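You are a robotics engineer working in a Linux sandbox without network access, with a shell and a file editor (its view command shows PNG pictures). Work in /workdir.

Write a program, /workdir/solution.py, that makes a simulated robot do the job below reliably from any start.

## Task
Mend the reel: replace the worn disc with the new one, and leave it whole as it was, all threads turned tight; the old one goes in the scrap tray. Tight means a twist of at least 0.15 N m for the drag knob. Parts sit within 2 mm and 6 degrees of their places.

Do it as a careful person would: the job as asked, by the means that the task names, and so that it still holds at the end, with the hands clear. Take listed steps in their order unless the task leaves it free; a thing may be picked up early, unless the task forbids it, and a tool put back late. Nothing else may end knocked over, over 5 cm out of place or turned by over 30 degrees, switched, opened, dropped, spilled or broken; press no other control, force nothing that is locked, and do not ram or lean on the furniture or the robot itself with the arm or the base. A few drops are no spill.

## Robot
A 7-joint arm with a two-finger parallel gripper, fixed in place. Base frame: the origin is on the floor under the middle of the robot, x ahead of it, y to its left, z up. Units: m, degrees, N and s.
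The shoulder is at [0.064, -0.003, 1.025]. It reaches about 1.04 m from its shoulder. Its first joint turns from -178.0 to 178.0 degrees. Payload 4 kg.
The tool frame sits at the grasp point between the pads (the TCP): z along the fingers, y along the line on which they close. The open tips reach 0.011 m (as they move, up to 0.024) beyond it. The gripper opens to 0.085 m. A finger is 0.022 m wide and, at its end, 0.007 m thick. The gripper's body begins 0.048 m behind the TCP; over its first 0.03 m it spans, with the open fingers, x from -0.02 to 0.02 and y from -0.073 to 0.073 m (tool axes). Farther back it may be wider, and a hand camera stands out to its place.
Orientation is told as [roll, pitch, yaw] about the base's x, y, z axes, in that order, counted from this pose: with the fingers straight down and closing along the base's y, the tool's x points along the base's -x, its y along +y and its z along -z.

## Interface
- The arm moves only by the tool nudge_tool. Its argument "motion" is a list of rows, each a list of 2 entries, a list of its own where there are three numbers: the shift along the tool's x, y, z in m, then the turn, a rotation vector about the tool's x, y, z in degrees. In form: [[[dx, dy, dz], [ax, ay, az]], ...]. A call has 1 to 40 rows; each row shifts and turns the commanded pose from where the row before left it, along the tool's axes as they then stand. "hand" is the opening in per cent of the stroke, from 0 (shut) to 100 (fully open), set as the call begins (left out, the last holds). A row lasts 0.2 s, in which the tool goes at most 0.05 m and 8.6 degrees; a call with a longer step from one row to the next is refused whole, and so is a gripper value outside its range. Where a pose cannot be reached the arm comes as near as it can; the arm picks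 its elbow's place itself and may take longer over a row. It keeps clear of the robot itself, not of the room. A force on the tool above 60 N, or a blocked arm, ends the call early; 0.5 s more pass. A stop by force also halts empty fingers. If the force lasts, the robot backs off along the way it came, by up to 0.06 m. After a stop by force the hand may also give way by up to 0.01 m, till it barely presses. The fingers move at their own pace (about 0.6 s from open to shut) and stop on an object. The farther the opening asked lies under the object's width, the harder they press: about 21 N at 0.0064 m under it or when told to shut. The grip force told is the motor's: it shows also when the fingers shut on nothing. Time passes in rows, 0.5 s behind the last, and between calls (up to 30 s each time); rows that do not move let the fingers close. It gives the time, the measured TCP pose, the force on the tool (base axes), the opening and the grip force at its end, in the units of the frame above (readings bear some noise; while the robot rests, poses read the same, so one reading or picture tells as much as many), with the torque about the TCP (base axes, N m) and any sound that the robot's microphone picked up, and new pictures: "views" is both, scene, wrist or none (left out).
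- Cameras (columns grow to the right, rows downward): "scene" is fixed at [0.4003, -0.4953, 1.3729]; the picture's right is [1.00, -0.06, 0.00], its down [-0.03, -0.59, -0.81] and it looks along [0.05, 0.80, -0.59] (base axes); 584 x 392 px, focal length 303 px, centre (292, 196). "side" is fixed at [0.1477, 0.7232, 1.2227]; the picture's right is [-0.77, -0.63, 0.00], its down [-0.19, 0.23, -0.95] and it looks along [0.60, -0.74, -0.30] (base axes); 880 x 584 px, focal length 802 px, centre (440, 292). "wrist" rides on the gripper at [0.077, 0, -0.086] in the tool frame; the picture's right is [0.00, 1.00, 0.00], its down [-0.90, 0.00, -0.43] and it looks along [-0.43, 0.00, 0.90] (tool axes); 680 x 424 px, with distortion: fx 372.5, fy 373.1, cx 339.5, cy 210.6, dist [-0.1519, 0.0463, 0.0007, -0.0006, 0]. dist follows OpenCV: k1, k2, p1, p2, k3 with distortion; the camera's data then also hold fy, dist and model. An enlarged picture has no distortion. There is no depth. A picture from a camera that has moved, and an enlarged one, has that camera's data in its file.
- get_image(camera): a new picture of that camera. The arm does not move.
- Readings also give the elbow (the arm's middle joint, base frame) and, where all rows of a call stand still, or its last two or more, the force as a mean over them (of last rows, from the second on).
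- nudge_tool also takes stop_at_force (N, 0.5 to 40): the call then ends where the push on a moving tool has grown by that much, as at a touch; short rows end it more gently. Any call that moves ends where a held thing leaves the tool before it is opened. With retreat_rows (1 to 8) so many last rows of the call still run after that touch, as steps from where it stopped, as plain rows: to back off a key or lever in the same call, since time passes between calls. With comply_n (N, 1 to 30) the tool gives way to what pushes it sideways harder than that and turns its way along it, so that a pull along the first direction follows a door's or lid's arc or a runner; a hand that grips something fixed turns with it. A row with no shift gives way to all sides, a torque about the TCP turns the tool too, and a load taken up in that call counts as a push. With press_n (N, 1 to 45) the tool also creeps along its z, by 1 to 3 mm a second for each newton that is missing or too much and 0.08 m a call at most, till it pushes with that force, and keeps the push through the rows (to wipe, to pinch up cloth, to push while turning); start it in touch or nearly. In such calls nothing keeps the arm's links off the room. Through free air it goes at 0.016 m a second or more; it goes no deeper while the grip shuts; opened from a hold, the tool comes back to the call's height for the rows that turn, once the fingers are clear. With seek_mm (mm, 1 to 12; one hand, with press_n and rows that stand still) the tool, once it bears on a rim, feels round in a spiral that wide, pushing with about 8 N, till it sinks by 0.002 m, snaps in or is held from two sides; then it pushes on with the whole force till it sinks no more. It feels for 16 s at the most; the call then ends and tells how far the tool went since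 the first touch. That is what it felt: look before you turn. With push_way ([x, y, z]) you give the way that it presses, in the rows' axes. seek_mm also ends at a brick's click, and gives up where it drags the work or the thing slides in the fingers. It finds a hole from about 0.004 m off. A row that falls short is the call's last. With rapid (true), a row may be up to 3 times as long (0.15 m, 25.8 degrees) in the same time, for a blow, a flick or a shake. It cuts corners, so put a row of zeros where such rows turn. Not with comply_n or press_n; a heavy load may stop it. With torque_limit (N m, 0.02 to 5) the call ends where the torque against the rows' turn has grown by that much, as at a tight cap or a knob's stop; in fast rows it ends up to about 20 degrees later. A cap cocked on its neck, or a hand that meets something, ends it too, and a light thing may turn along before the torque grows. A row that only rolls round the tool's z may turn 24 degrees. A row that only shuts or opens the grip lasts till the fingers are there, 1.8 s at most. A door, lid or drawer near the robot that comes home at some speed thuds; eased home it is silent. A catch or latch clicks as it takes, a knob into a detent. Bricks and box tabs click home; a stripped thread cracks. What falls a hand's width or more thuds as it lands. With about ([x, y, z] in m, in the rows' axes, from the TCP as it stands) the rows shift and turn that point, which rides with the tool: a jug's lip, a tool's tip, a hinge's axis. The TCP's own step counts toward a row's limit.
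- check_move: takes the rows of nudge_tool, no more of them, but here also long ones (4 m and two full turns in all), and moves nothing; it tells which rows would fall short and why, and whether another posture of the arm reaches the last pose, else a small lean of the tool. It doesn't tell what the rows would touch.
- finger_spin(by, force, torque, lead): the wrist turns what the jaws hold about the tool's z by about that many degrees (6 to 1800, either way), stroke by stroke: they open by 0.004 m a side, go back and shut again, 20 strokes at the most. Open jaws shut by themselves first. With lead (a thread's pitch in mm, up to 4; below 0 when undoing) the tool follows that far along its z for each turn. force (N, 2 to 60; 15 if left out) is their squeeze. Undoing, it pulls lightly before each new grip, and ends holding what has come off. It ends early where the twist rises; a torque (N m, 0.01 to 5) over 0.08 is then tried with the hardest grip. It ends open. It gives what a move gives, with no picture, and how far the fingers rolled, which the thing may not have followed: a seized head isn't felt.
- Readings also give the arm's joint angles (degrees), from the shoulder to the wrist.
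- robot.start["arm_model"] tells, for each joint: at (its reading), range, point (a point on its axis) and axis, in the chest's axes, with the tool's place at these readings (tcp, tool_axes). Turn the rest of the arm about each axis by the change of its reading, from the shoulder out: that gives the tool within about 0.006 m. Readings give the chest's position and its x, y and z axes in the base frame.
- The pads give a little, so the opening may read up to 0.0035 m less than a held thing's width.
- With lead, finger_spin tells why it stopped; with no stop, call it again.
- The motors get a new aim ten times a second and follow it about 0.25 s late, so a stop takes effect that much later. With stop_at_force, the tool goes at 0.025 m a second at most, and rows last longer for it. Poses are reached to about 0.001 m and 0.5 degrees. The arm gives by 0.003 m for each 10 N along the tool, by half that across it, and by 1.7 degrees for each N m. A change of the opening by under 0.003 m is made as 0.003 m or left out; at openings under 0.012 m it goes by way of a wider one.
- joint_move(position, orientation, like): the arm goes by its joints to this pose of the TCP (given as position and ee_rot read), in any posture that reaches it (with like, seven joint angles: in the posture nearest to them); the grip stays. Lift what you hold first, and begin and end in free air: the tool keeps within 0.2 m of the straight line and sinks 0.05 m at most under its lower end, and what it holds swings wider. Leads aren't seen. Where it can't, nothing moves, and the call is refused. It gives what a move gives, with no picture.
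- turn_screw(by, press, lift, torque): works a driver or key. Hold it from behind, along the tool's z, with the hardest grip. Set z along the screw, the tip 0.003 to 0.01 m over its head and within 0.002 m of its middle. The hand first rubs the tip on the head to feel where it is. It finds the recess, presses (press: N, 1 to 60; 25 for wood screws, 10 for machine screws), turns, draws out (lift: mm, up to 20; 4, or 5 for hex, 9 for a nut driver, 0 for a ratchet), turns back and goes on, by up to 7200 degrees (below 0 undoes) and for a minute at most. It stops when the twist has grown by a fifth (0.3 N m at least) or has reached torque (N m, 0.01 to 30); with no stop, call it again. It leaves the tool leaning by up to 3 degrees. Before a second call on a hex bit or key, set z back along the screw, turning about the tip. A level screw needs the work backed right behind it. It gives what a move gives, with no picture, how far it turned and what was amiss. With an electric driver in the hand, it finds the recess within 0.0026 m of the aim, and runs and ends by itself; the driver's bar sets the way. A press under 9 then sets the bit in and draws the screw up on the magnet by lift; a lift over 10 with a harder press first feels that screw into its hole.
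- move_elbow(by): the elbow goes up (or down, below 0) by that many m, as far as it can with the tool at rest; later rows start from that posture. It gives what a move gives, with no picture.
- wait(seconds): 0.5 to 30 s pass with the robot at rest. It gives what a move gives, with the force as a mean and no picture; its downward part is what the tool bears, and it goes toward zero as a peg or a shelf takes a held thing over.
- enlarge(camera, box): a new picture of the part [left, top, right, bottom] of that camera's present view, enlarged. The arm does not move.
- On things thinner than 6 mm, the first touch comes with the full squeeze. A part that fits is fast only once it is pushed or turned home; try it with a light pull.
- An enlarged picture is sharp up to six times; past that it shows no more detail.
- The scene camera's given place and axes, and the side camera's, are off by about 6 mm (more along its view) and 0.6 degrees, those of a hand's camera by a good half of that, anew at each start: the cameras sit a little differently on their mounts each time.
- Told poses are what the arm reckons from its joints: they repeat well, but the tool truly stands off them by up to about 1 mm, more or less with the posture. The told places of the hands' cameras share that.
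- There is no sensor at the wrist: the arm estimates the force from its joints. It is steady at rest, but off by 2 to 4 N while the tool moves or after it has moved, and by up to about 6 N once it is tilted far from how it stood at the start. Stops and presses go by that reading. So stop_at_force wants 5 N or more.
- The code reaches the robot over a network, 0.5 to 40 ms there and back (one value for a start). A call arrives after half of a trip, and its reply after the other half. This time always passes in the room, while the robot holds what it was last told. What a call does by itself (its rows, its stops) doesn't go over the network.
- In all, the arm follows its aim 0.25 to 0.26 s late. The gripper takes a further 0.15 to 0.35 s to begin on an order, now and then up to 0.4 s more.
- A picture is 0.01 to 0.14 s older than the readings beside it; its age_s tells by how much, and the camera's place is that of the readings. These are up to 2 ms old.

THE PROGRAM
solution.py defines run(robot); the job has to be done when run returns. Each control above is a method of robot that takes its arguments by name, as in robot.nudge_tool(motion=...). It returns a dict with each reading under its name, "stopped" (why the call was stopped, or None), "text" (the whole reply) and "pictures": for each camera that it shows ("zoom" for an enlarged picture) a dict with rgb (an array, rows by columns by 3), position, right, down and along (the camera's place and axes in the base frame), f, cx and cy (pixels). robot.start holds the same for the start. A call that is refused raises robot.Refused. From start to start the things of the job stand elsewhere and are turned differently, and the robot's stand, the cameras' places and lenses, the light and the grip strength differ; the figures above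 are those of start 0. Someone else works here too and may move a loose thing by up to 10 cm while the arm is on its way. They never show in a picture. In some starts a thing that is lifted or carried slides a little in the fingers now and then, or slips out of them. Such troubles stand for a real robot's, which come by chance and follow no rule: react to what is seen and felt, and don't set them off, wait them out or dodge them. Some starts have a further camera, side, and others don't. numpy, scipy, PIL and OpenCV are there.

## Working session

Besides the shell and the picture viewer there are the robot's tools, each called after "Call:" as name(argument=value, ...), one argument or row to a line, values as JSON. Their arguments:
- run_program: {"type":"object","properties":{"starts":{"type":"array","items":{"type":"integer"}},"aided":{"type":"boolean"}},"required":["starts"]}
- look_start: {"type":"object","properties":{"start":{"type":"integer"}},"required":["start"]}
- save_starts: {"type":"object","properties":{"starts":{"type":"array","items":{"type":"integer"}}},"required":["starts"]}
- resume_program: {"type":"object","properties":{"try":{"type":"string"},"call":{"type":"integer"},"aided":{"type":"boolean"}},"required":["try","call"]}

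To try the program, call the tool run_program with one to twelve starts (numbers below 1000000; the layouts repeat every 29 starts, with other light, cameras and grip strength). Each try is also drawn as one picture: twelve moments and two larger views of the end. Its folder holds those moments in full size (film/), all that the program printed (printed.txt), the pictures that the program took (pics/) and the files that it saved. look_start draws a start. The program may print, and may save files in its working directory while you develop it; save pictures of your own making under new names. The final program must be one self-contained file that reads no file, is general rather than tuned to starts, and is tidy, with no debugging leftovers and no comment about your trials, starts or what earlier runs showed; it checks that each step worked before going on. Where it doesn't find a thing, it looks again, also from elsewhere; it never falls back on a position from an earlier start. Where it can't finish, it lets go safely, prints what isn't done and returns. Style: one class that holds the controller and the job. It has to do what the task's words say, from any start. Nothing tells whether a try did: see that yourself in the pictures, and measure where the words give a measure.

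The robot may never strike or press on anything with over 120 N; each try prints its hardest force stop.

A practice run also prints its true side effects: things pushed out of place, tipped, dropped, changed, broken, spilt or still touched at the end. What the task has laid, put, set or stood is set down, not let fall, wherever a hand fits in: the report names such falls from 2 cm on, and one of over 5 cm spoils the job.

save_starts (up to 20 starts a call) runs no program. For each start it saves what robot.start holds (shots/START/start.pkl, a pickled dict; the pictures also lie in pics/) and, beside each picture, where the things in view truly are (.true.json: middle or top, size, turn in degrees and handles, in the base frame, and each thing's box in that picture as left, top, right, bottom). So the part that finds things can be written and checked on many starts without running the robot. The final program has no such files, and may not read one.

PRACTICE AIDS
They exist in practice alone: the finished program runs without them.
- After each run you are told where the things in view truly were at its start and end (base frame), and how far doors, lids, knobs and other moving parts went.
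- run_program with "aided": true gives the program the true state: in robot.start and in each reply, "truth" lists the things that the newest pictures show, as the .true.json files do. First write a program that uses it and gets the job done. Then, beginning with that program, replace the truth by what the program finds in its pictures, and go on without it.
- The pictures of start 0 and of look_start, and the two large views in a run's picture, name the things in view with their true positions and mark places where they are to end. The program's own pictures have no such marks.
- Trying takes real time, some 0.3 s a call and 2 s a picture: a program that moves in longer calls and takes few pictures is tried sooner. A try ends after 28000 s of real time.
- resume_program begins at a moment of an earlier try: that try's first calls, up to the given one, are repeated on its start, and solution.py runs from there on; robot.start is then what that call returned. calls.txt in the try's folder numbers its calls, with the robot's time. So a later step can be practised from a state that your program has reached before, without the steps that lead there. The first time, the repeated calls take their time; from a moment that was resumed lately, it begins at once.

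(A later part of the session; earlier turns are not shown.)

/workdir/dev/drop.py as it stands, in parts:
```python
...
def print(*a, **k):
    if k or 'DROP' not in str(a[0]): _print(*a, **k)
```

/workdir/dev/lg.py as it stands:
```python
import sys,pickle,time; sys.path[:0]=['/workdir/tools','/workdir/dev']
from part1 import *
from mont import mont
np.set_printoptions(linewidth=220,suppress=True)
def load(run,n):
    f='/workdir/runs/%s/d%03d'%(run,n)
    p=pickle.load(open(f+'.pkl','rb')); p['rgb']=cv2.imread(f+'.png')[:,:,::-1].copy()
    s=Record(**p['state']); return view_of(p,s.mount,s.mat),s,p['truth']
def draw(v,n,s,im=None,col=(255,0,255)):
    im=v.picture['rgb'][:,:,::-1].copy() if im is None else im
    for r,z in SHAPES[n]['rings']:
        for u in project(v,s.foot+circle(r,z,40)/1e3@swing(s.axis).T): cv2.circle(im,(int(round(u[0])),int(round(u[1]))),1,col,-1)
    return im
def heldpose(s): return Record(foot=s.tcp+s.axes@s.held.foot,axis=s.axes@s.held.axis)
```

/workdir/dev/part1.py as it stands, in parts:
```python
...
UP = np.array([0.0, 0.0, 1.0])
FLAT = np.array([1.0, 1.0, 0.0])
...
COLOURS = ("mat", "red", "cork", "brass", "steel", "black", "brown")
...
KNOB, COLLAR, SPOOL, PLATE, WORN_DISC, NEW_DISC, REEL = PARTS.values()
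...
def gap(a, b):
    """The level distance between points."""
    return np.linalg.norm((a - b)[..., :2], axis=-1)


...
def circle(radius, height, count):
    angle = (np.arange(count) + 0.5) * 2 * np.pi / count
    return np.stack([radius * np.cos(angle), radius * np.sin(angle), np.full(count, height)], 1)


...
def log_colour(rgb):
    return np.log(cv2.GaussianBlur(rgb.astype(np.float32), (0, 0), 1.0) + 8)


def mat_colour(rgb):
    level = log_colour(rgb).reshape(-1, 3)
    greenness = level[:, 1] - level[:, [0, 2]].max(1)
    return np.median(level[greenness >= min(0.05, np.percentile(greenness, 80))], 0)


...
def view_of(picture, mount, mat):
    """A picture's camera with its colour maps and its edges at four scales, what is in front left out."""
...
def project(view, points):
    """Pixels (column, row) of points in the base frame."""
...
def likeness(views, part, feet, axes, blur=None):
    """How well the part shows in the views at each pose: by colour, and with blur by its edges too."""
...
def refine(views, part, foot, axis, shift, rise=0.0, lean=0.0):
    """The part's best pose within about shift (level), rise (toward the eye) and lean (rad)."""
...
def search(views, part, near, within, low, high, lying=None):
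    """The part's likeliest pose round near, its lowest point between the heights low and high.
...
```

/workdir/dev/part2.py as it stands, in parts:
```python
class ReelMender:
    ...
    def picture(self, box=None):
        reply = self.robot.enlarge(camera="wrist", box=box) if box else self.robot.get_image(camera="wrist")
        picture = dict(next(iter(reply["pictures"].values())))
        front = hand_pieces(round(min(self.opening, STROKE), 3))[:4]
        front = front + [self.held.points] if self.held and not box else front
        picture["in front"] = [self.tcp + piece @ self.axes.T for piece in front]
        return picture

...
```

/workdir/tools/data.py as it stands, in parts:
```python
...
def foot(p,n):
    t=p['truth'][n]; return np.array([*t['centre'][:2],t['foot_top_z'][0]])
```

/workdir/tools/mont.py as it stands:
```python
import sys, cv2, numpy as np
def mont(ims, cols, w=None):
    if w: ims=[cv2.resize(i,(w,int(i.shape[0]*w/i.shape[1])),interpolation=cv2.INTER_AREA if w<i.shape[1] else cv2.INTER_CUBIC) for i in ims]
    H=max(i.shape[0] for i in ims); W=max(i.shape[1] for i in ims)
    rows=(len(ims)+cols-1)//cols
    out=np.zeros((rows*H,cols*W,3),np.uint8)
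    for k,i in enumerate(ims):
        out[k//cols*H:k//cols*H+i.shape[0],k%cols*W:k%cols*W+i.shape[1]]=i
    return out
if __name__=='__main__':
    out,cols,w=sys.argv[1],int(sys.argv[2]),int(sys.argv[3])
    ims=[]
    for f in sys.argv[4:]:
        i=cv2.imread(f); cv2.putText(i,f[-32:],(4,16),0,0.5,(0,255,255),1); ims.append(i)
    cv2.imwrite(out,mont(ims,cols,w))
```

Call:
run_program(
  starts=[40,41,42,43,44,45,46,47,48,49,50,51],
  aided=true,
)

```text
start 40: the program ran to its end; ended at 678 s after 178 calls; force stops 0; side effects: none; picture: runs/014_start40/film.png
truly, at the start (base frame, m): new disc middle [0.654, -0.108, 0.739], turned 53.0 degrees; ratchet plate middle [0.61, 0.05, 0.778], turned -90.0 degrees; line spool middle [0.61, 0.05, 0.804], turned -90.0 degrees; drag collar middle [0.61, 0.05, 0.828], turned -90.0 degrees; drag knob middle [0.61, 0.05, 0.843], turned -90.0 degrees; scrap tray top [0.68, -0.28, 0.734], turned -90.0 degrees
truly, at the end (base frame, m): new disc middle [0.61, 0.05, 0.775], turned 71.0 degrees; ratchet plate middle [0.611, 0.05, 0.778], turned -91.0 degrees; line spool middle [0.61, 0.05, 0.804], turned -90.0 degrees; drag collar middle [0.609, 0.05, 0.828], turned -92.0 degrees; drag knob middle [0.61, 0.05, 0.843], turned -1.0 degrees; worn disc middle [0.682, -0.281, 0.743], turned -120.0 degrees; scrap tray top [0.68, -0.28, 0.734], turned -90.0 degrees; leaflet middle [0.947, 0.011, 0.863], turned -85.0 degrees; scrap tray middle [0.68, -0.28, 0.741], turned -90.0 degrees
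The reel is mended.

start 41: the program ran to its end; ended at 685 s after 180 calls; force stops 0; side effects: none; picture: runs/014_start41/film.png
truly, at the start (base frame, m): new disc middle [0.721, -0.046, 0.739], turned -135.0 degrees; line spool middle [0.66, 0.15, 0.804], turned -90.0 degrees; drag collar middle [0.66, 0.15, 0.828], turned -90.0 degrees; drag knob middle [0.66, 0.15, 0.843], turned -90.0 degrees; scrap tray top [0.73, -0.18, 0.734], turned -90.0 degrees
truly, at the end (base frame, m): new disc middle [0.66, 0.149, 0.775], turned -175.0 degrees; line spool middle [0.66, 0.149, 0.804], turned -90.0 degrees; drag collar middle [0.659, 0.15, 0.828], turned -93.0 degrees; drag knob middle [0.66, 0.15, 0.843], turned 1.0 degrees; worn disc middle [0.731, -0.183, 0.743], turned -123.0 degrees; scrap tray top [0.73, -0.18, 0.734], turned -90.0 degrees; leaflet middle [0.932, 0.094, 0.863], turned -95.0 degrees; scrap tray middle [0.73, -0.18, 0.741], turned -90.0 degrees
The reel is mended.

start 42: the program ran to its end; ended at 706 s after 184 calls; force stops 0; side effects: none; picture: runs/014_start42/film.png
truly, at the start (base frame, m): new disc middle [0.584, -0.087, 0.739], turned -75.0 degrees; ratchet plate middle [0.66, 0.2, 0.778], turned -90.0 degrees; line spool middle [0.66, 0.2, 0.804], turned -90.0 degrees; drag collar middle [0.66, 0.2, 0.828], turned -90.0 degrees; drag knob middle [0.66, 0.2, 0.843], turned -90.0 degrees; scrap tray top [0.73, -0.13, 0.734], turned -90.0 degrees
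truly, at the end (base frame, m): new disc middle [0.66, 0.2, 0.775], turned -50.0 degrees; ratchet plate middle [0.66, 0.2, 0.778], turned -89.0 degrees; line spool middle [0.66, 0.2, 0.804], turned -91.0 degrees; drag collar middle [0.66, 0.2, 0.828], turned -90.0 degrees; drag knob middle [0.66, 0.2, 0.843], turned 4.0 degrees; worn disc middle [0.733, -0.132, 0.743], turned -120.0 degrees; scrap tray top [0.73, -0.13, 0.734], turned -90.0 degrees; leaflet middle [0.987, 0.23, 0.863], turned -74.0 degrees; scrap tray middle [0.73, -0.13, 0.741], turned -90.0 degrees
The reel is mended.

start 43: the program ran to its end; ended at 684 s after 188 calls; force stops 0; side effects: none; picture: runs/014_start43/film.png
truly, at the start (base frame, m): new disc middle [0.692, 0.077, 0.739], turned 46.0 degrees; line spool middle [0.61, 0.2, 0.804], turned -90.0 degrees; drag collar middle [0.61, 0.2, 0.828], turned -90.0 degrees; drag knob middle [0.61, 0.2, 0.843], turned -90.0 degrees; scrap tray top [0.51, -0.049, 0.734], turned -114.0 degrees; scrap tray middle [0.51, -0.049, 0.741], turned -114.0 degrees
truly, at the end (base frame, m): new disc middle [0.61, 0.2, 0.775], turned -16.0 degrees; line spool middle [0.61, 0.2, 0.804], turned -91.0 degrees; drag collar middle [0.611, 0.2, 0.828], turned -88.0 degrees; drag knob middle [0.61, 0.2, 0.843], turned -171.0 degrees; worn disc middle [0.511, -0.052, 0.743], turned -116.0 degrees; scrap tray top [0.51, -0.049, 0.734], turned -114.0 degrees; leaflet middle [0.889, 0.21, 0.863], turned -90.0 degrees; scrap tray middle [0.51, -0.049, 0.741], turned -114.0 degrees
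Setback in the step 'put on the new disc': the fingers missed the new disc.
The reel is mended.

start 44: the program ran to its end; ended at 686 s after 184 calls; force stops 0; side effects: none; picture: runs/014_start44/film.png
truly, at the start (base frame, m): new disc middle [0.668, -0.026, 0.739], turned 89.0 degrees; ratchet plate middle [0.56, 0.15, 0.778], turned -90.0 degrees; line spool middle [0.56, 0.15, 0.804], turned -90.0 degrees; drag collar middle [0.56, 0.15, 0.828], turned -90.0 degrees; drag knob middle [0.56, 0.15, 0.843], turned -90.0 degrees; worn disc middle [0.56, 0.15, 0.775], turned -90.0 degrees; scrap tray top [0.63, -0.18, 0.734], turned -90.0 degrees
truly, at the end (base frame, m): new disc middle [0.56, 0.15, 0.775], turned 137.0 degrees; ratchet plate middle [0.56, 0.151, 0.778], turned -91.0 degrees; line spool middle [0.56, 0.15, 0.804], turned -90.0 degrees; drag collar middle [0.56, 0.15, 0.828], turned -91.0 degrees; drag knob middle [0.56, 0.15, 0.843], turned -175.0 degrees; worn disc middle [0.631, -0.181, 0.743], turned -125.0 degrees; scrap tray top [0.63, -0.18, 0.734], turned -90.0 degrees; leaflet middle [0.849, 0.182, 0.863], turned -86.0 degrees; scrap tray middle [0.63, -0.18, 0.741], turned -90.0 degrees
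The reel is mended.

start 45: the program ran to its end; ended at 674 s after 180 calls; force stops 0; side effects: none; picture: runs/014_start45/film.png
truly, at the start (base frame, m): new disc middle [0.647, 0.065, 0.739], turned 65.0 degrees; line spool middle [0.61, 0.25, 0.804], turned -90.0 degrees; drag collar middle [0.61, 0.25, 0.828], turned -90.0 degrees; drag knob middle [0.61, 0.25, 0.843], turned -90.0 degrees; scrap tray top [0.68, -0.08, 0.734], turned -90.0 degrees
truly, at the end (base frame, m): new disc middle [0.61, 0.25, 0.775], turned 83.0 degrees; line spool middle [0.61, 0.25, 0.804], turned -91.0 degrees; drag collar middle [0.61, 0.25, 0.828], turned -83.0 degrees; drag knob middle [0.61, 0.25, 0.843], turned -167.0 degrees; worn disc middle [0.682, -0.081, 0.743], turned -119.0 degrees; scrap tray top [0.68, -0.08, 0.734], turned -90.0 degrees; leaflet middle [0.858, 0.328, 0.863], turned -92.0 degrees; scrap tray middle [0.68, -0.08, 0.741], turned -90.0 degrees
The reel is mended.

start 46: the program ran to its end; ended at 684 s after 190 calls; force stops 0; side effects: none; picture: runs/014_start46/film.png
truly, at the start (base frame, m): new disc middle [0.625, 0.035, 0.739], turned 14.0 degrees; ratchet plate middle [0.56, 0.2, 0.778], turned -90.0 degrees; line spool middle [0.56, 0.2, 0.804], turned -90.0 degrees; drag collar middle [0.56, 0.2, 0.828], turned -90.0 degrees; drag knob middle [0.56, 0.2, 0.843], turned -90.0 degrees; scrap tray top [0.63, -0.13, 0.734], turned -90.0 degrees; scrap tray middle [0.63, -0.13, 0.741], turned -90.0 degrees
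truly, at the end (base frame, m): new disc middle [0.561, 0.2, 0.775], turned 32.0 degrees; ratchet plate middle [0.561, 0.2, 0.778], turned -88.0 degrees; line spool middle [0.56, 0.2, 0.804], turned -90.0 degrees; drag collar middle [0.56, 0.2, 0.828], turned -88.0 degrees; drag knob middle [0.56, 0.2, 0.843], turned -170.0 degrees; worn disc middle [0.631, -0.131, 0.743], turned -124.0 degrees; scrap tray top [0.63, -0.13, 0.734], turned -90.0 degrees; leaflet middle [0.916, 0.206, 0.863], turned -79.0 degrees; scrap tray middle [0.63, -0.13, 0.741], turned -90.0 degrees
The reel is mended.

start 47: the program ran to its end; ended at 464 s after 152 calls; force stops 0; side effects: none; picture: runs/014_start47/film.png
truly, at the start (base frame, m): new disc middle [0.546, -0.089, 0.739], turned 168.0 degrees; line spool middle [0.61, 0.1, 0.804], turned -90.0 degrees; drag collar middle [0.61, 0.1, 0.828], turned -90.0 degrees; drag knob middle [0.61, 0.1, 0.843], turned -90.0 degrees; scrap tray top [0.68, -0.23, 0.734], turned -90.0 degrees
truly, at the end (base frame, m): new disc middle [0.546, -0.089, 0.739], turned 168.0 degrees; ratchet plate middle [0.65, 0.289, 0.738], turned -83.0 degrees; line spool middle [0.461, 0.13, 0.756], turned -72.0 degrees; drag collar middle [0.66, -0.07, 0.736], turned -109.0 degrees; drag knob middle [0.56, 0.27, 0.739], turned -77.0 degrees; worn disc middle [0.47, 0.01, 0.739], turned -86.0 degrees; scrap tray top [0.68, -0.23, 0.734], turned -90.0 degrees; scrap tray middle [0.68, -0.23, 0.741], turned -90.0 degrees; leaflet middle [0.906, 0.109, 0.863], turned -70.0 degrees
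Setback in the step 'put the worn disc in the tray': a place is out of reach.
Setback in the step 'put the worn disc in the tray': a place is out of reach.
Setback in the step 'put the worn disc in the tray': a place is out of reach.
Setback in the step 'put the worn disc in the tray': a place is out of reach.
Setback in the step 'put the worn disc in the tray': the fingers missed the worn disc.
Setback in the step 'put the worn disc in the tray': a place is out of reach.
Not done: put the worn disc in the tray; put on the new disc; put on the ratchet plate; put on the line spool; put on the drag collar; screw the drag knob tight.

start 48: the program ran to its end; ended at 685 s after 180 calls; force stops 0; side effects: none; picture: runs/014_start48/film.png
truly, at the start (base frame, m): new disc middle [0.507, -0.07, 0.739], turned -154.0 degrees; ratchet plate middle [0.66, 0.15, 0.778], turned -90.0 degrees; line spool middle [0.66, 0.15, 0.804], turned -90.0 degrees; drag collar middle [0.66, 0.15, 0.828], turned -90.0 degrees; drag knob middle [0.66, 0.15, 0.843], turned -90.0 degrees; scrap tray top [0.73, -0.18, 0.734], turned -90.0 degrees
truly, at the end (base frame, m): new disc middle [0.66, 0.15, 0.775], turned -131.0 degrees; ratchet plate middle [0.66, 0.15, 0.778], turned -94.0 degrees; line spool middle [0.66, 0.15, 0.804], turned -90.0 degrees; drag collar middle [0.661, 0.15, 0.828], turned -93.0 degrees; drag knob middle [0.66, 0.15, 0.843], turned 3.0 degrees; worn disc middle [0.731, -0.182, 0.743], turned -121.0 degrees; scrap tray top [0.73, -0.18, 0.734], turned -90.0 degrees; leaflet middle [0.98, 0.167, 0.863], turned -81.0 degrees; scrap tray middle [0.73, -0.18, 0.741], turned -90.0 degrees
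The reel is mended.

start 49: the program ran to its end; ended at 694 s after 188 calls; force stops 0; side effects: none; picture: runs/014_start49/film.png
truly, at the start (base frame, m): new disc middle [0.525, -0.125, 0.739], turned 157.0 degrees; ratchet plate middle [0.61, 0.1, 0.778], turned -90.0 degrees; line spool middle [0.61, 0.1, 0.804], turned -90.0 degrees; drag collar middle [0.61, 0.1, 0.828], turned -90.0 degrees; drag knob middle [0.61, 0.1, 0.843], turned -90.0 degrees; scrap tray top [0.68, -0.23, 0.734], turned -90.0 degrees
truly, at the end (base frame, m): new disc middle [0.61, 0.1, 0.775], turned -177.0 degrees; ratchet plate middle [0.61, 0.101, 0.778], turned -92.0 degrees; line spool middle [0.61, 0.1, 0.804], turned -91.0 degrees; drag collar middle [0.61, 0.1, 0.828], turned -91.0 degrees; drag knob middle [0.61, 0.1, 0.843], turned 5.0 degrees; worn disc middle [0.68, -0.232, 0.743], turned -129.0 degrees; scrap tray top [0.68, -0.23, 0.734], turned -90.0 degrees; leaflet middle [0.904, -0.03, 0.863], turned -99.0 degrees; scrap tray middle [0.68, -0.23, 0.741], turned -90.0 degrees
Setback in the step 'put the worn disc in the tray': the worn disc slipped from the fingers.
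The reel is mended.

start 50: the program ran to its end; ended at 683 s after 184 calls; force stops 0; side effects: none; picture: runs/014_start50/film.png
truly, at the start (base frame, m): new disc middle [0.697, 0.025, 0.739], turned -7.0 degrees; ratchet plate middle [0.71, 0.2, 0.778], turned -90.0 degrees; line spool middle [0.71, 0.2, 0.804], turned -90.0 degrees; drag collar middle [0.71, 0.2, 0.828], turned -90.0 degrees; drag knob middle [0.71, 0.2, 0.843], turned -90.0 degrees; scrap tray top [0.78, -0.13, 0.734], turned -90.0 degrees
truly, at the end (base frame, m): new disc middle [0.711, 0.2, 0.775], turned 9.0 degrees; ratchet plate middle [0.711, 0.2, 0.778], turned -91.0 degrees; line spool middle [0.71, 0.2, 0.804], turned -91.0 degrees; drag collar middle [0.71, 0.199, 0.828], turned -72.0 degrees; drag knob middle [0.71, 0.2, 0.843], turned 4.0 degrees; worn disc middle [0.781, -0.132, 0.743], turned -118.0 degrees; scrap tray top [0.78, -0.13, 0.734], turned -90.0 degrees; leaflet middle [1.049, 0.236, 0.863], turned -78.0 degrees; scrap tray middle [0.78, -0.13, 0.741], turned -90.0 degrees
The reel is mended.

start 51: the program ran to its end; ended at 685 s after 178 calls; force stops 0; side effects: none; picture: runs/014_start51/film.png
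truly, at the start (base frame, m): new disc middle [0.593, -0.084, 0.739], turned 129.0 degrees; ratchet plate middle [0.61, 0.1, 0.778], turned -90.0 degrees; line spool middle [0.61, 0.1, 0.804], turned -90.0 degrees; drag collar middle [0.61, 0.1, 0.828], turned -90.0 degrees; drag knob middle [0.61, 0.1, 0.843], turned -90.0 degrees; scrap tray top [0.68, -0.23, 0.734], turned -90.0 degrees
truly, at the end (base frame, m): new disc middle [0.61, 0.1, 0.775], turned 152.0 degrees; ratchet plate middle [0.609, 0.099, 0.778], turned -93.0 degrees; line spool middle [0.61, 0.1, 0.804], turned -91.0 degrees; drag collar middle [0.61, 0.1, 0.828], turned -92.0 degrees; drag knob middle [0.61, 0.1, 0.843], turned 1.0 degrees; worn disc middle [0.682, -0.231, 0.743], turned -121.0 degrees; scrap tray top [0.68, -0.23, 0.734], turned -90.0 degrees; leaflet middle [0.941, 0.146, 0.863], turned -93.0 degrees; scrap tray middle [0.68, -0.23, 0.741], turned -90.0 degrees
The reel is mended.
```

```bash
cd /workdir; grep -n -E "= base|= tray|search_tray" runs/014_start47/log.txt | cut -c1-200; awk '/scrap worn/{n++} n==1' runs/014_start47/log.txt | cut -c1-210 | head -40; grep -h "search_tray" runs/014_start4[0189]/log.txt
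```

```text
38:  41.7     . search_tray tray[819.0, 236.0, 731.0] h-71 s0.48
39:  41.7     . search_tray tray[398.0, 878.0, 731.0] h4 s0.44
42:  44.2     . search_tray tray[612.0, 101.0, 731.0] h0 s0.00
45:  45.9     . search_tray tray[238.0, 138.0, 731.0] h-91 s0.52
46:  45.9   = tray[238.0, 138.0, 731.0] h-91 s0.52 TRUE [0.68, -0.23, 0.741] z[0.73, 0.752] tilt0 yaw-90.0
49:  45.9 = base [611.6, 101.1, 730.8] mount [ 1.7 -0.2 -2.6] [-0.14 -0.1   0.07] 0.0 0.0 TRUE [0.61, 0.1, 0.843] z[0.834, 0.852] tilt0 yaw-90.0
 363.8 scrap worn disc
 363.8   find worn disc
 366.7       #86 [610.4, 100.6, 906.4] [0, 0, 180] o85.3 F [0.1, 0.3, 0.3] j3 1 j7 -9 
 366.7       #87 pic d023
 366.7     = spot_on_spindle foot[611.6, 101.1, 764.9] tilt0.0 s0.61 
 366.7     = spot_on_bench foot[600.9, 101.5, 778.8] tilt0.0 s0.00 
 366.7   = find foot[611.6, 101.1, 766.8] tilt0.0 s0.61 TRUE [0.61, 0.1, 0.775] z[0.766, 0.783] tilt0 yaw-90.0
 366.7   pick worn disc foot[611.6, 101.1, 766.8] tilt0.0 s0.61
 366.7     = plan_grasp ([611.6, 101.1, 796.3],yl[-170.0, 0.0, 0.0]) 
 368.6       #88 [611.9, 100.8, 890.7] [0, 0, -170] o35.6 F [-0.5, 0.6, 1.5] j3 -1 j7 0 
 372.9       #89 [612.4, 101.2, 796.8] [0, 0, -170] o35.6 F [-0.6, 0.9, 4.5] j3 -1 j7 -1 
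 374.0       #90 [612.3, 101.5, 796.8] [0, 0, -170] o21.6 F [-0.6, 0.7, 4.4] j3 -1 j7 0 
 377.6       #91 [612.3, 101.1, 884.4] [0, 0, -170] o21.6 F [0.7, 0.4, 0.1] j3 -1 j7 0 
 377.6 !! scrap RuntimeError('a place is out of reach')
 377.6 let_go
 378.7     #92 [612.3, 101.2, 896.9] [0, 0, -170] o21.6 F [0.7, 0.3, 0.1] j3 -1 j7 0 
 378.7   park
 378.7     = parking_spot [471.6, 11.1, 730.8] 
 380.9       #93 [472.3, 10.8, 773.4] [0, 0, -178] o11.6 F [-0.3, -1.4, 0.4] j3 0 j7 0 STOP stopped in row 9: the held thing left the tool; the commanded pose is now the measured one
 380.9   !! park RuntimeError('the worn disc slipped from the fingers')
 382.0     #94 [472.2, 10.9, 773.7] [0, 0, -178] o25.6 F [0.7, -0.4, 0.2] j3 0 j7 0 
 383.6     #95 [472.4, 10.5, 823.1] [0, 0, -178] o25.6 F [0.5, 0.5, 1.0] j3 0 j7 0 
  38.7     . search_tray tray[681.0, -279.0, 730.0] h-90 s0.91
 359.0   . search_tray tray[681.0, -281.0, 730.0] h-90 s0.67
 367.8     . search_tray tray[682.0, -281.0, 730.0] h90 s1.07
  39.5     . search_tray tray[730.0, -183.0, 730.0] h90 s0.98
 359.6   . search_tray tray[731.0, -183.0, 730.0] h-90 s0.77
 367.9     . search_tray tray[730.0, -183.0, 730.0] h90 s1.08
  39.4     . search_tray tray[722.0, -181.0, 730.0] h90 s0.80
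 359.3   . search_tray tray[731.0, -180.0, 730.0] h90 s0.75
 360.5   . search_tray tray[731.0, -181.0, 730.0] h-90 s0.67
 369.3     . search_tray tray[732.0, -182.0, 730.0] h90 s1.07
  38.7     . search_tray tray[682.0, -232.0, 730.0] h90 s1.01
 372.9   . search_tray tray[682.0, -231.0, 730.0] h-90 s0.66
 381.1     . search_tray tray[682.0, -231.0, 730.0] h90 s1.07
```

```bash
cd /workdir; sed -n 1,12p runs/014_start47/log.txt | cut -c1-150; sed -n 36,48p runs/014_start47/log.txt | cut -c1-150; python3 tools/mont.py view/a.png 2 680 runs/014_start47/d000.png runs/014_start47/d001.png runs/014_start47/d010.png runs/014_start40/d000.png
```

```text
   0.0   #0 [376.5, -23.3, 1131.5] [0, 0, 0] o85.3 F [0.0, 0.1, 0.0] j3 -71 j7 -136 
   0.0 survey
   7.2     #1 [500.3, 50.1, 1149.8] [0, 0, 180] o85.3 F [0.7, 0.7, 0.0] j3 -1 j7 -6 
   8.6     #2 [619.9, 20.0, 1159.8] [-1, 22, -180] o85.3 F [0.3, -0.1, 2.1] j3 0 j7 -1 
   8.6     #3 pic d000
   8.6   . search foot[527.9, -115.8, 555.3] tilt0.0 s0.38
  12.3     #4 [600.8, 298.9, 1160.5] [-11, 20, 178] o85.3 F [1.5, 0.6, 0.6] j3 -4 j7 -30 
  12.3     #5 pic d001
  12.3   . search foot[613.8, 105.1, 783.8] tilt0.0 s0.85
  15.0     #6 [493.7, 204.6, 1159.9] [-10, 20, 178] o85.3 F [1.4, -0.2, 2.1] j3 -4 j7 -25 
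  15.0     #7 pic d002
  18.3     #8 [593.6, 106.0, 957.7] [0, 0, 180] o85.3 F [0.8, 1.6, 1.4] j3 0 j7 -11 
  41.7   = touch_knob 0.8528 
  41.7   find_tray <itertools.chain object at 0x7f611992052
  41.7     . search_tray tray[819.0, 236.0, 731.0] h-71 s0.48
  41.7     . search_tray tray[398.0, 878.0, 731.0] h4 s0.44
  44.2       #25 [611.4, 100.5, 905.2] [0, 0, 180] o85.3 F [0.5, -0.6, -0.3] j3 1 j7 -9 
  44.2       #26 pic d010
  44.2     . search_tray tray[612.0, 101.0, 731.0] h0 s0.00
  45.9       #27 [611.8, 101.8, 1030.9] [0, 0, 180] o85.3 F [1.5, 1.4, -0.5] j3 1 j7 -9 
  45.9       #28 pic d011
  45.9     . search_tray tray[238.0, 138.0, 731.0] h-91 s0.52
  45.9   = tray[238.0, 138.0, 731.0] h-91 s0.52 TRUE [0.68, -0.23, 0.741] z[0.73, 0.752] tilt0 yaw-90.0
  45.9   = spot_on_bench foot[549.2, -88.1, 730.8] tilt0.0 s0.59 
  45.9   = spot_on_bench foot[549.3, -90.0, 730.8] tilt0.0 s0.75 
```

View /workdir/view/a.png

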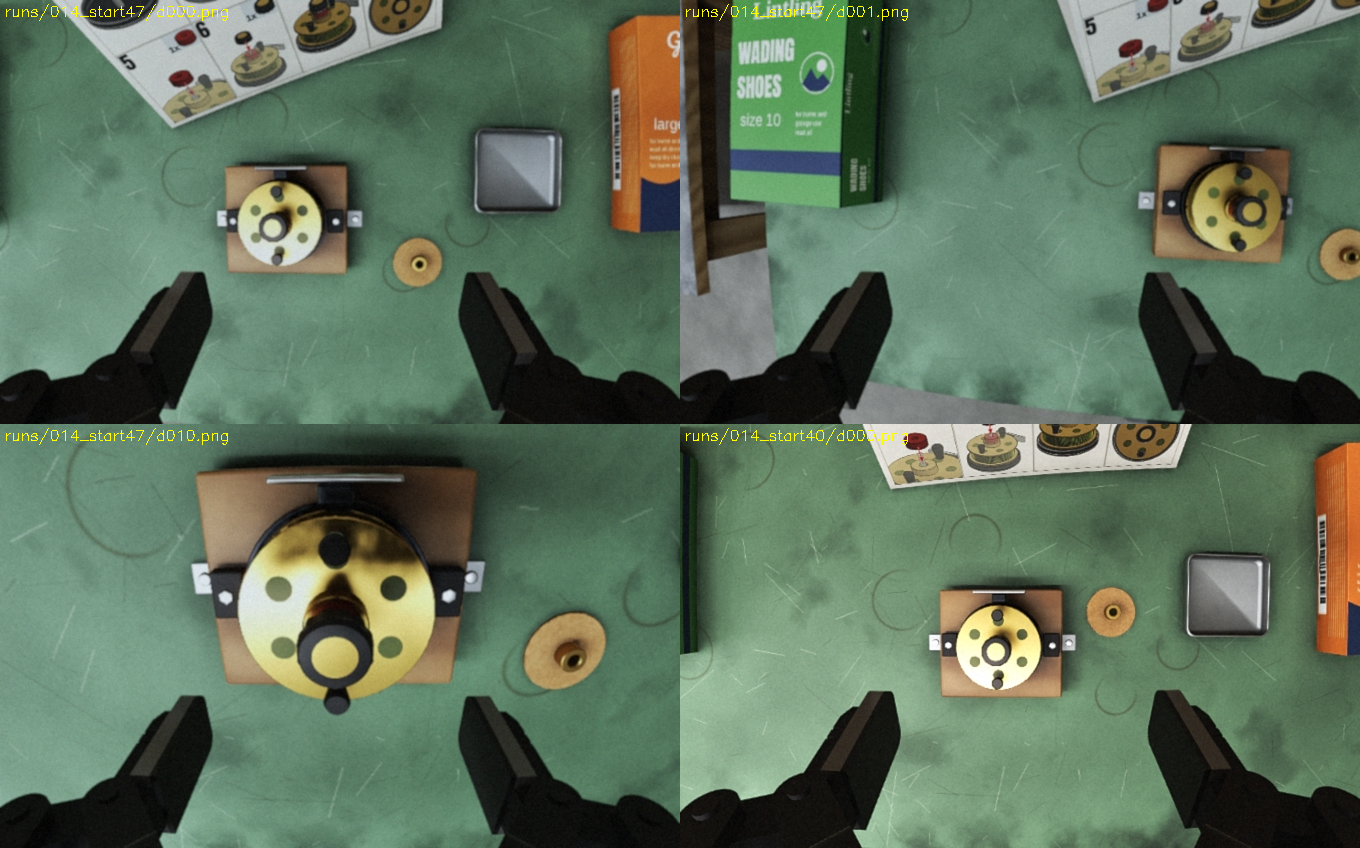

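```bash
cd /workdir/dev; cat > t14.py <<'E'
from lg import *
import glob
def ld(run,n):
    f='/workdir/runs/%s/d%03d'%(run,n); p=pickle.load(open(f+'.pkl','rb')); p['rgb']=cv2.imread(f+'.png')[:,:,::-1].copy()
    return view_of(p,np.zeros(6),mat_colour(p['rgb'])),p['truth']
if __name__=='__main__':
  for r in sorted(glob.glob('/workdir/runs/01[124]_start*')):
    run=r.split('/')[-1]; v,t=ld(run,0); k=np.array(t['drag knob']['centre']); foot=k*FLAT+UP*.778
    tr=refine([v],REEL,foot,UP,0.006,0.01)
    ss=[search([v],REEL,np.array([.62,0,0]),.7,.625,.925) for _ in range(3)]
    u=project(v,tr.foot+circle(.036,.033,48)); px=v.picture['rgb'][u[:,1].astype(int),u[:,0].astype(int)]; L=np.log(px+8.)-mat_colour(v.picture['rgb'])
    print(run,'true %.2f col %.2f'%(tr.score,likeness([v],REEL,tr.foot[None],UP[None])[0]),['%.2f%s'%(s.score,'' if gap(s.foot,foot)<.03 else 'X') for s in ss],'max',px.max(0),'light %.2f'%np.percentile(L[:,1],80),np.round(np.exp(mat_colour(v.picture['rgb']))-8))
E
python3 t14.py
```

```text
011_start15 true 0.83 col 0.82 ['0.83', '0.83', '0.83'] max [255 255 235] light 0.75 [ 90. 116.  87.]
011_start16 true 0.85 col 0.82 ['0.85', '0.85', '0.85'] max [240 238 225] light 0.64 [ 90. 114.  84.]
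011_start17 true 0.41 col 0.61 ['0.45X', '0.47X', '0.41'] max [255 255 252] light 0.64 [105. 130.  99.]
011_start18 true 0.90 col 0.89 ['0.90', '0.90', '0.90'] max [247 255 253] light 0.66 [ 91. 128. 103.]
011_start19 true 0.86 col 0.91 ['0.86', '0.86', '0.86'] max [255 255 193] light 0.54 [111. 140. 100.]
011_start20 true 0.93 col 0.96 ['0.93', '0.93', '0.93'] max [255 255 255] light 0.37 [141. 173. 131.]
011_start21 true 0.86 col 0.89 ['0.86', '0.86', '0.86'] max [247 227 136] light 0.34 [106. 138.  99.]
011_start22 true 0.91 col 0.93 ['0.91', '0.91', '0.91'] max [254 253 255] light 0.54 [112. 144. 108.]
011_start23 true 0.87 col 0.89 ['0.87', '0.87', '0.87'] max [255 255 248] light 0.63 [ 99. 131.  98.]
011_start24 true 0.87 col 0.93 ['0.87', '0.87', '0.87'] max [246 248 238] light 0.62 [ 98. 127.  92.]
011_start25 true 0.94 col 0.98 ['0.94', '0.94', '0.94'] max [255 255 255] light 0.57 [110. 141. 100.]
011_start26 true 0.99 col 0.94 ['0.99', '0.99', '0.99'] max [255 255 173] light 0.49 [102. 136. 100.]
012_start27 true 0.84 col 0.89 ['0.84', '0.84', '0.84'] max [255 255 252] light 0.59 [112. 138.  97.]
012_start28 true 0.84 col 0.86 ['0.84', '0.84', '0.84'] max [248 245 234] light 0.71 [ 90. 115.  83.]
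012_start29 true 0.85 col 0.89 ['0.85', '0.85', '0.85'] max [244 220 125] light 0.34 [ 97. 128.  96.]
012_start30 true 0.84 col 0.98 ['0.84', '0.84', '0.84'] max [255 255 255] light 0.46 [139. 159. 111.]
012_start31 true 0.88 col 0.93 ['0.88', '0.88', '0.88'] max [255 255 189] light 0.55 [100. 131.  95.]
012_start32 true 0.84 col 0.89 ['0.84', '0.84', '0.84'] max [255 255 250] light 0.69 [ 95. 123.  92.]
012_start33 true 0.89 col 0.96 ['0.89', '0.89', '0.89'] max [239 211 109] light 0.33 [ 96. 123.  89.]
012_start34 true 0.83 col 0.86 ['0.83', '0.83', '0.83'] max [255 255 183] light 0.58 [ 95. 124.  92.]
012_start35 true 0.88 col 1.00 ['0.88', '0.88', '0.88'] max [222 194 100] light 0.26 [ 85. 114.  89.]
012_start36 true 0.89 col 0.98 ['0.89', '0.89', '0.89'] max [255 255 177] light 0.31 [144. 183. 135.]
014_start40 true 0.97 col 1.00 ['0.97', '0.97', '0.97'] max [255 255 250] light 0.61 [101. 133. 101.]
014_start41 true 0.86 col 0.98 ['0.86', '0.86', '0.86'] max [255 255 247] light 0.42 [124. 164. 126.]
014_start42 true 0.81 col 0.86 ['0.81', '0.81', '0.81'] max [250 243 169] light 0.50 [ 97. 125.  92.]
014_start43 true 0.87 col 0.93 ['0.87', '0.87', '0.87'] max [252 250 233] light 0.66 [ 98. 124.  86.]
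014_start44 true 0.82 col 0.89 ['0.82', '0.82', '0.82'] max [244 239 197] light 0.77 [ 87. 105.  71.]
014_start45 true 0.86 col 0.86 ['0.86', '0.86', '0.86'] max [255 255 237] light 0.62 [ 97. 126.  92.]
014_start46 true 0.47 col 0.66 ['0.49X', '0.49X', '0.47'] max [255 255 241] light 0.63 [103. 131.  95.]
014_start47 true 0.53 col 0.46 ['0.37X', '0.39X', '0.38X'] max [216 225 225] light 0.60 [ 83. 118.  94.]
014_start48 true 0.84 col 0.86 ['0.84', '0.84', '0.84'] max [253 255 189] light 0.55 [ 98. 129.  89.]
014_start49 true 0.93 col 0.74 ['0.93', '0.93', '0.93'] max [237 239 221] light 0.67 [ 84. 117.  97.]
014_start50 true 0.84 col 0.89 ['0.84', '0.84', '0.84'] max [235 205 110] light 0.31 [ 96. 120.  87.]
014_start51 true 0.94 col 0.89 ['0.94', '0.94', '0.94'] max [255 255 244] light 0.69 [ 99. 124.  88.]
```

```bash
cd /workdir/dev; cat > t15.py <<'E'
from t14 import *
import part1
base=part1.colour_maps
def variant(th):
    def f(rgb,mat):
        m=base(rgb,mat); level=log_colour(rgb)-mat
        if th: m[COLOURS.index('brass')]|=(level[...,1]>th)&(level[...,0]-level[...,1]>0.1)
        return m
    return f
th=float(sys.argv[1]); part1.colour_maps=variant(th)
T=[];Fa=[];Tr=[];TrF=[]
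for r in sorted(glob.glob('/workdir/runs/01[124]_start*')):
    run=r.split('/')[-1]
    for n in (0,1):
        v,t=ld(run,n)
        if 'drag knob' not in t: continue
        k=np.array(t['drag knob']['centre']); foot=k*FLAT+UP*.778
        T.append(refine([v],REEL,foot,UP,0.006,0.01).score)
        u=project(v,foot+UP*.03); m=np.ones(v.shown.shape,np.uint8); cv2.circle(m,(int(u[0]),int(u[1])),60,0,-1); v.colours&=m>0
        Fa.append(search([v],REEL,np.array([.62,0,0]),.7,.625,.925).score)
print(th,'true',np.round(sorted(T)[:12],2),'false',np.round(sorted(Fa)[-12:],2))
E
python3 t15.py 0 & python3 t15.py 0.4; wait
```

```text
0.0 true [0.41 0.47 0.53 0.74 0.75 0.75 0.76 0.76 0.76 0.77 0.77 0.77] false [0.41 0.41 0.41 0.42 0.43 0.43 0.45 0.46 0.47 0.47 0.48 0.49]
0.4 true [0.41 0.47 0.74 0.75 0.75 0.76 0.76 0.76 0.77 0.77 0.77 0.77] false [0.43 0.43 0.44 0.44 0.44 0.44 0.45 0.45 0.5  0.5  0.53 0.54]
```

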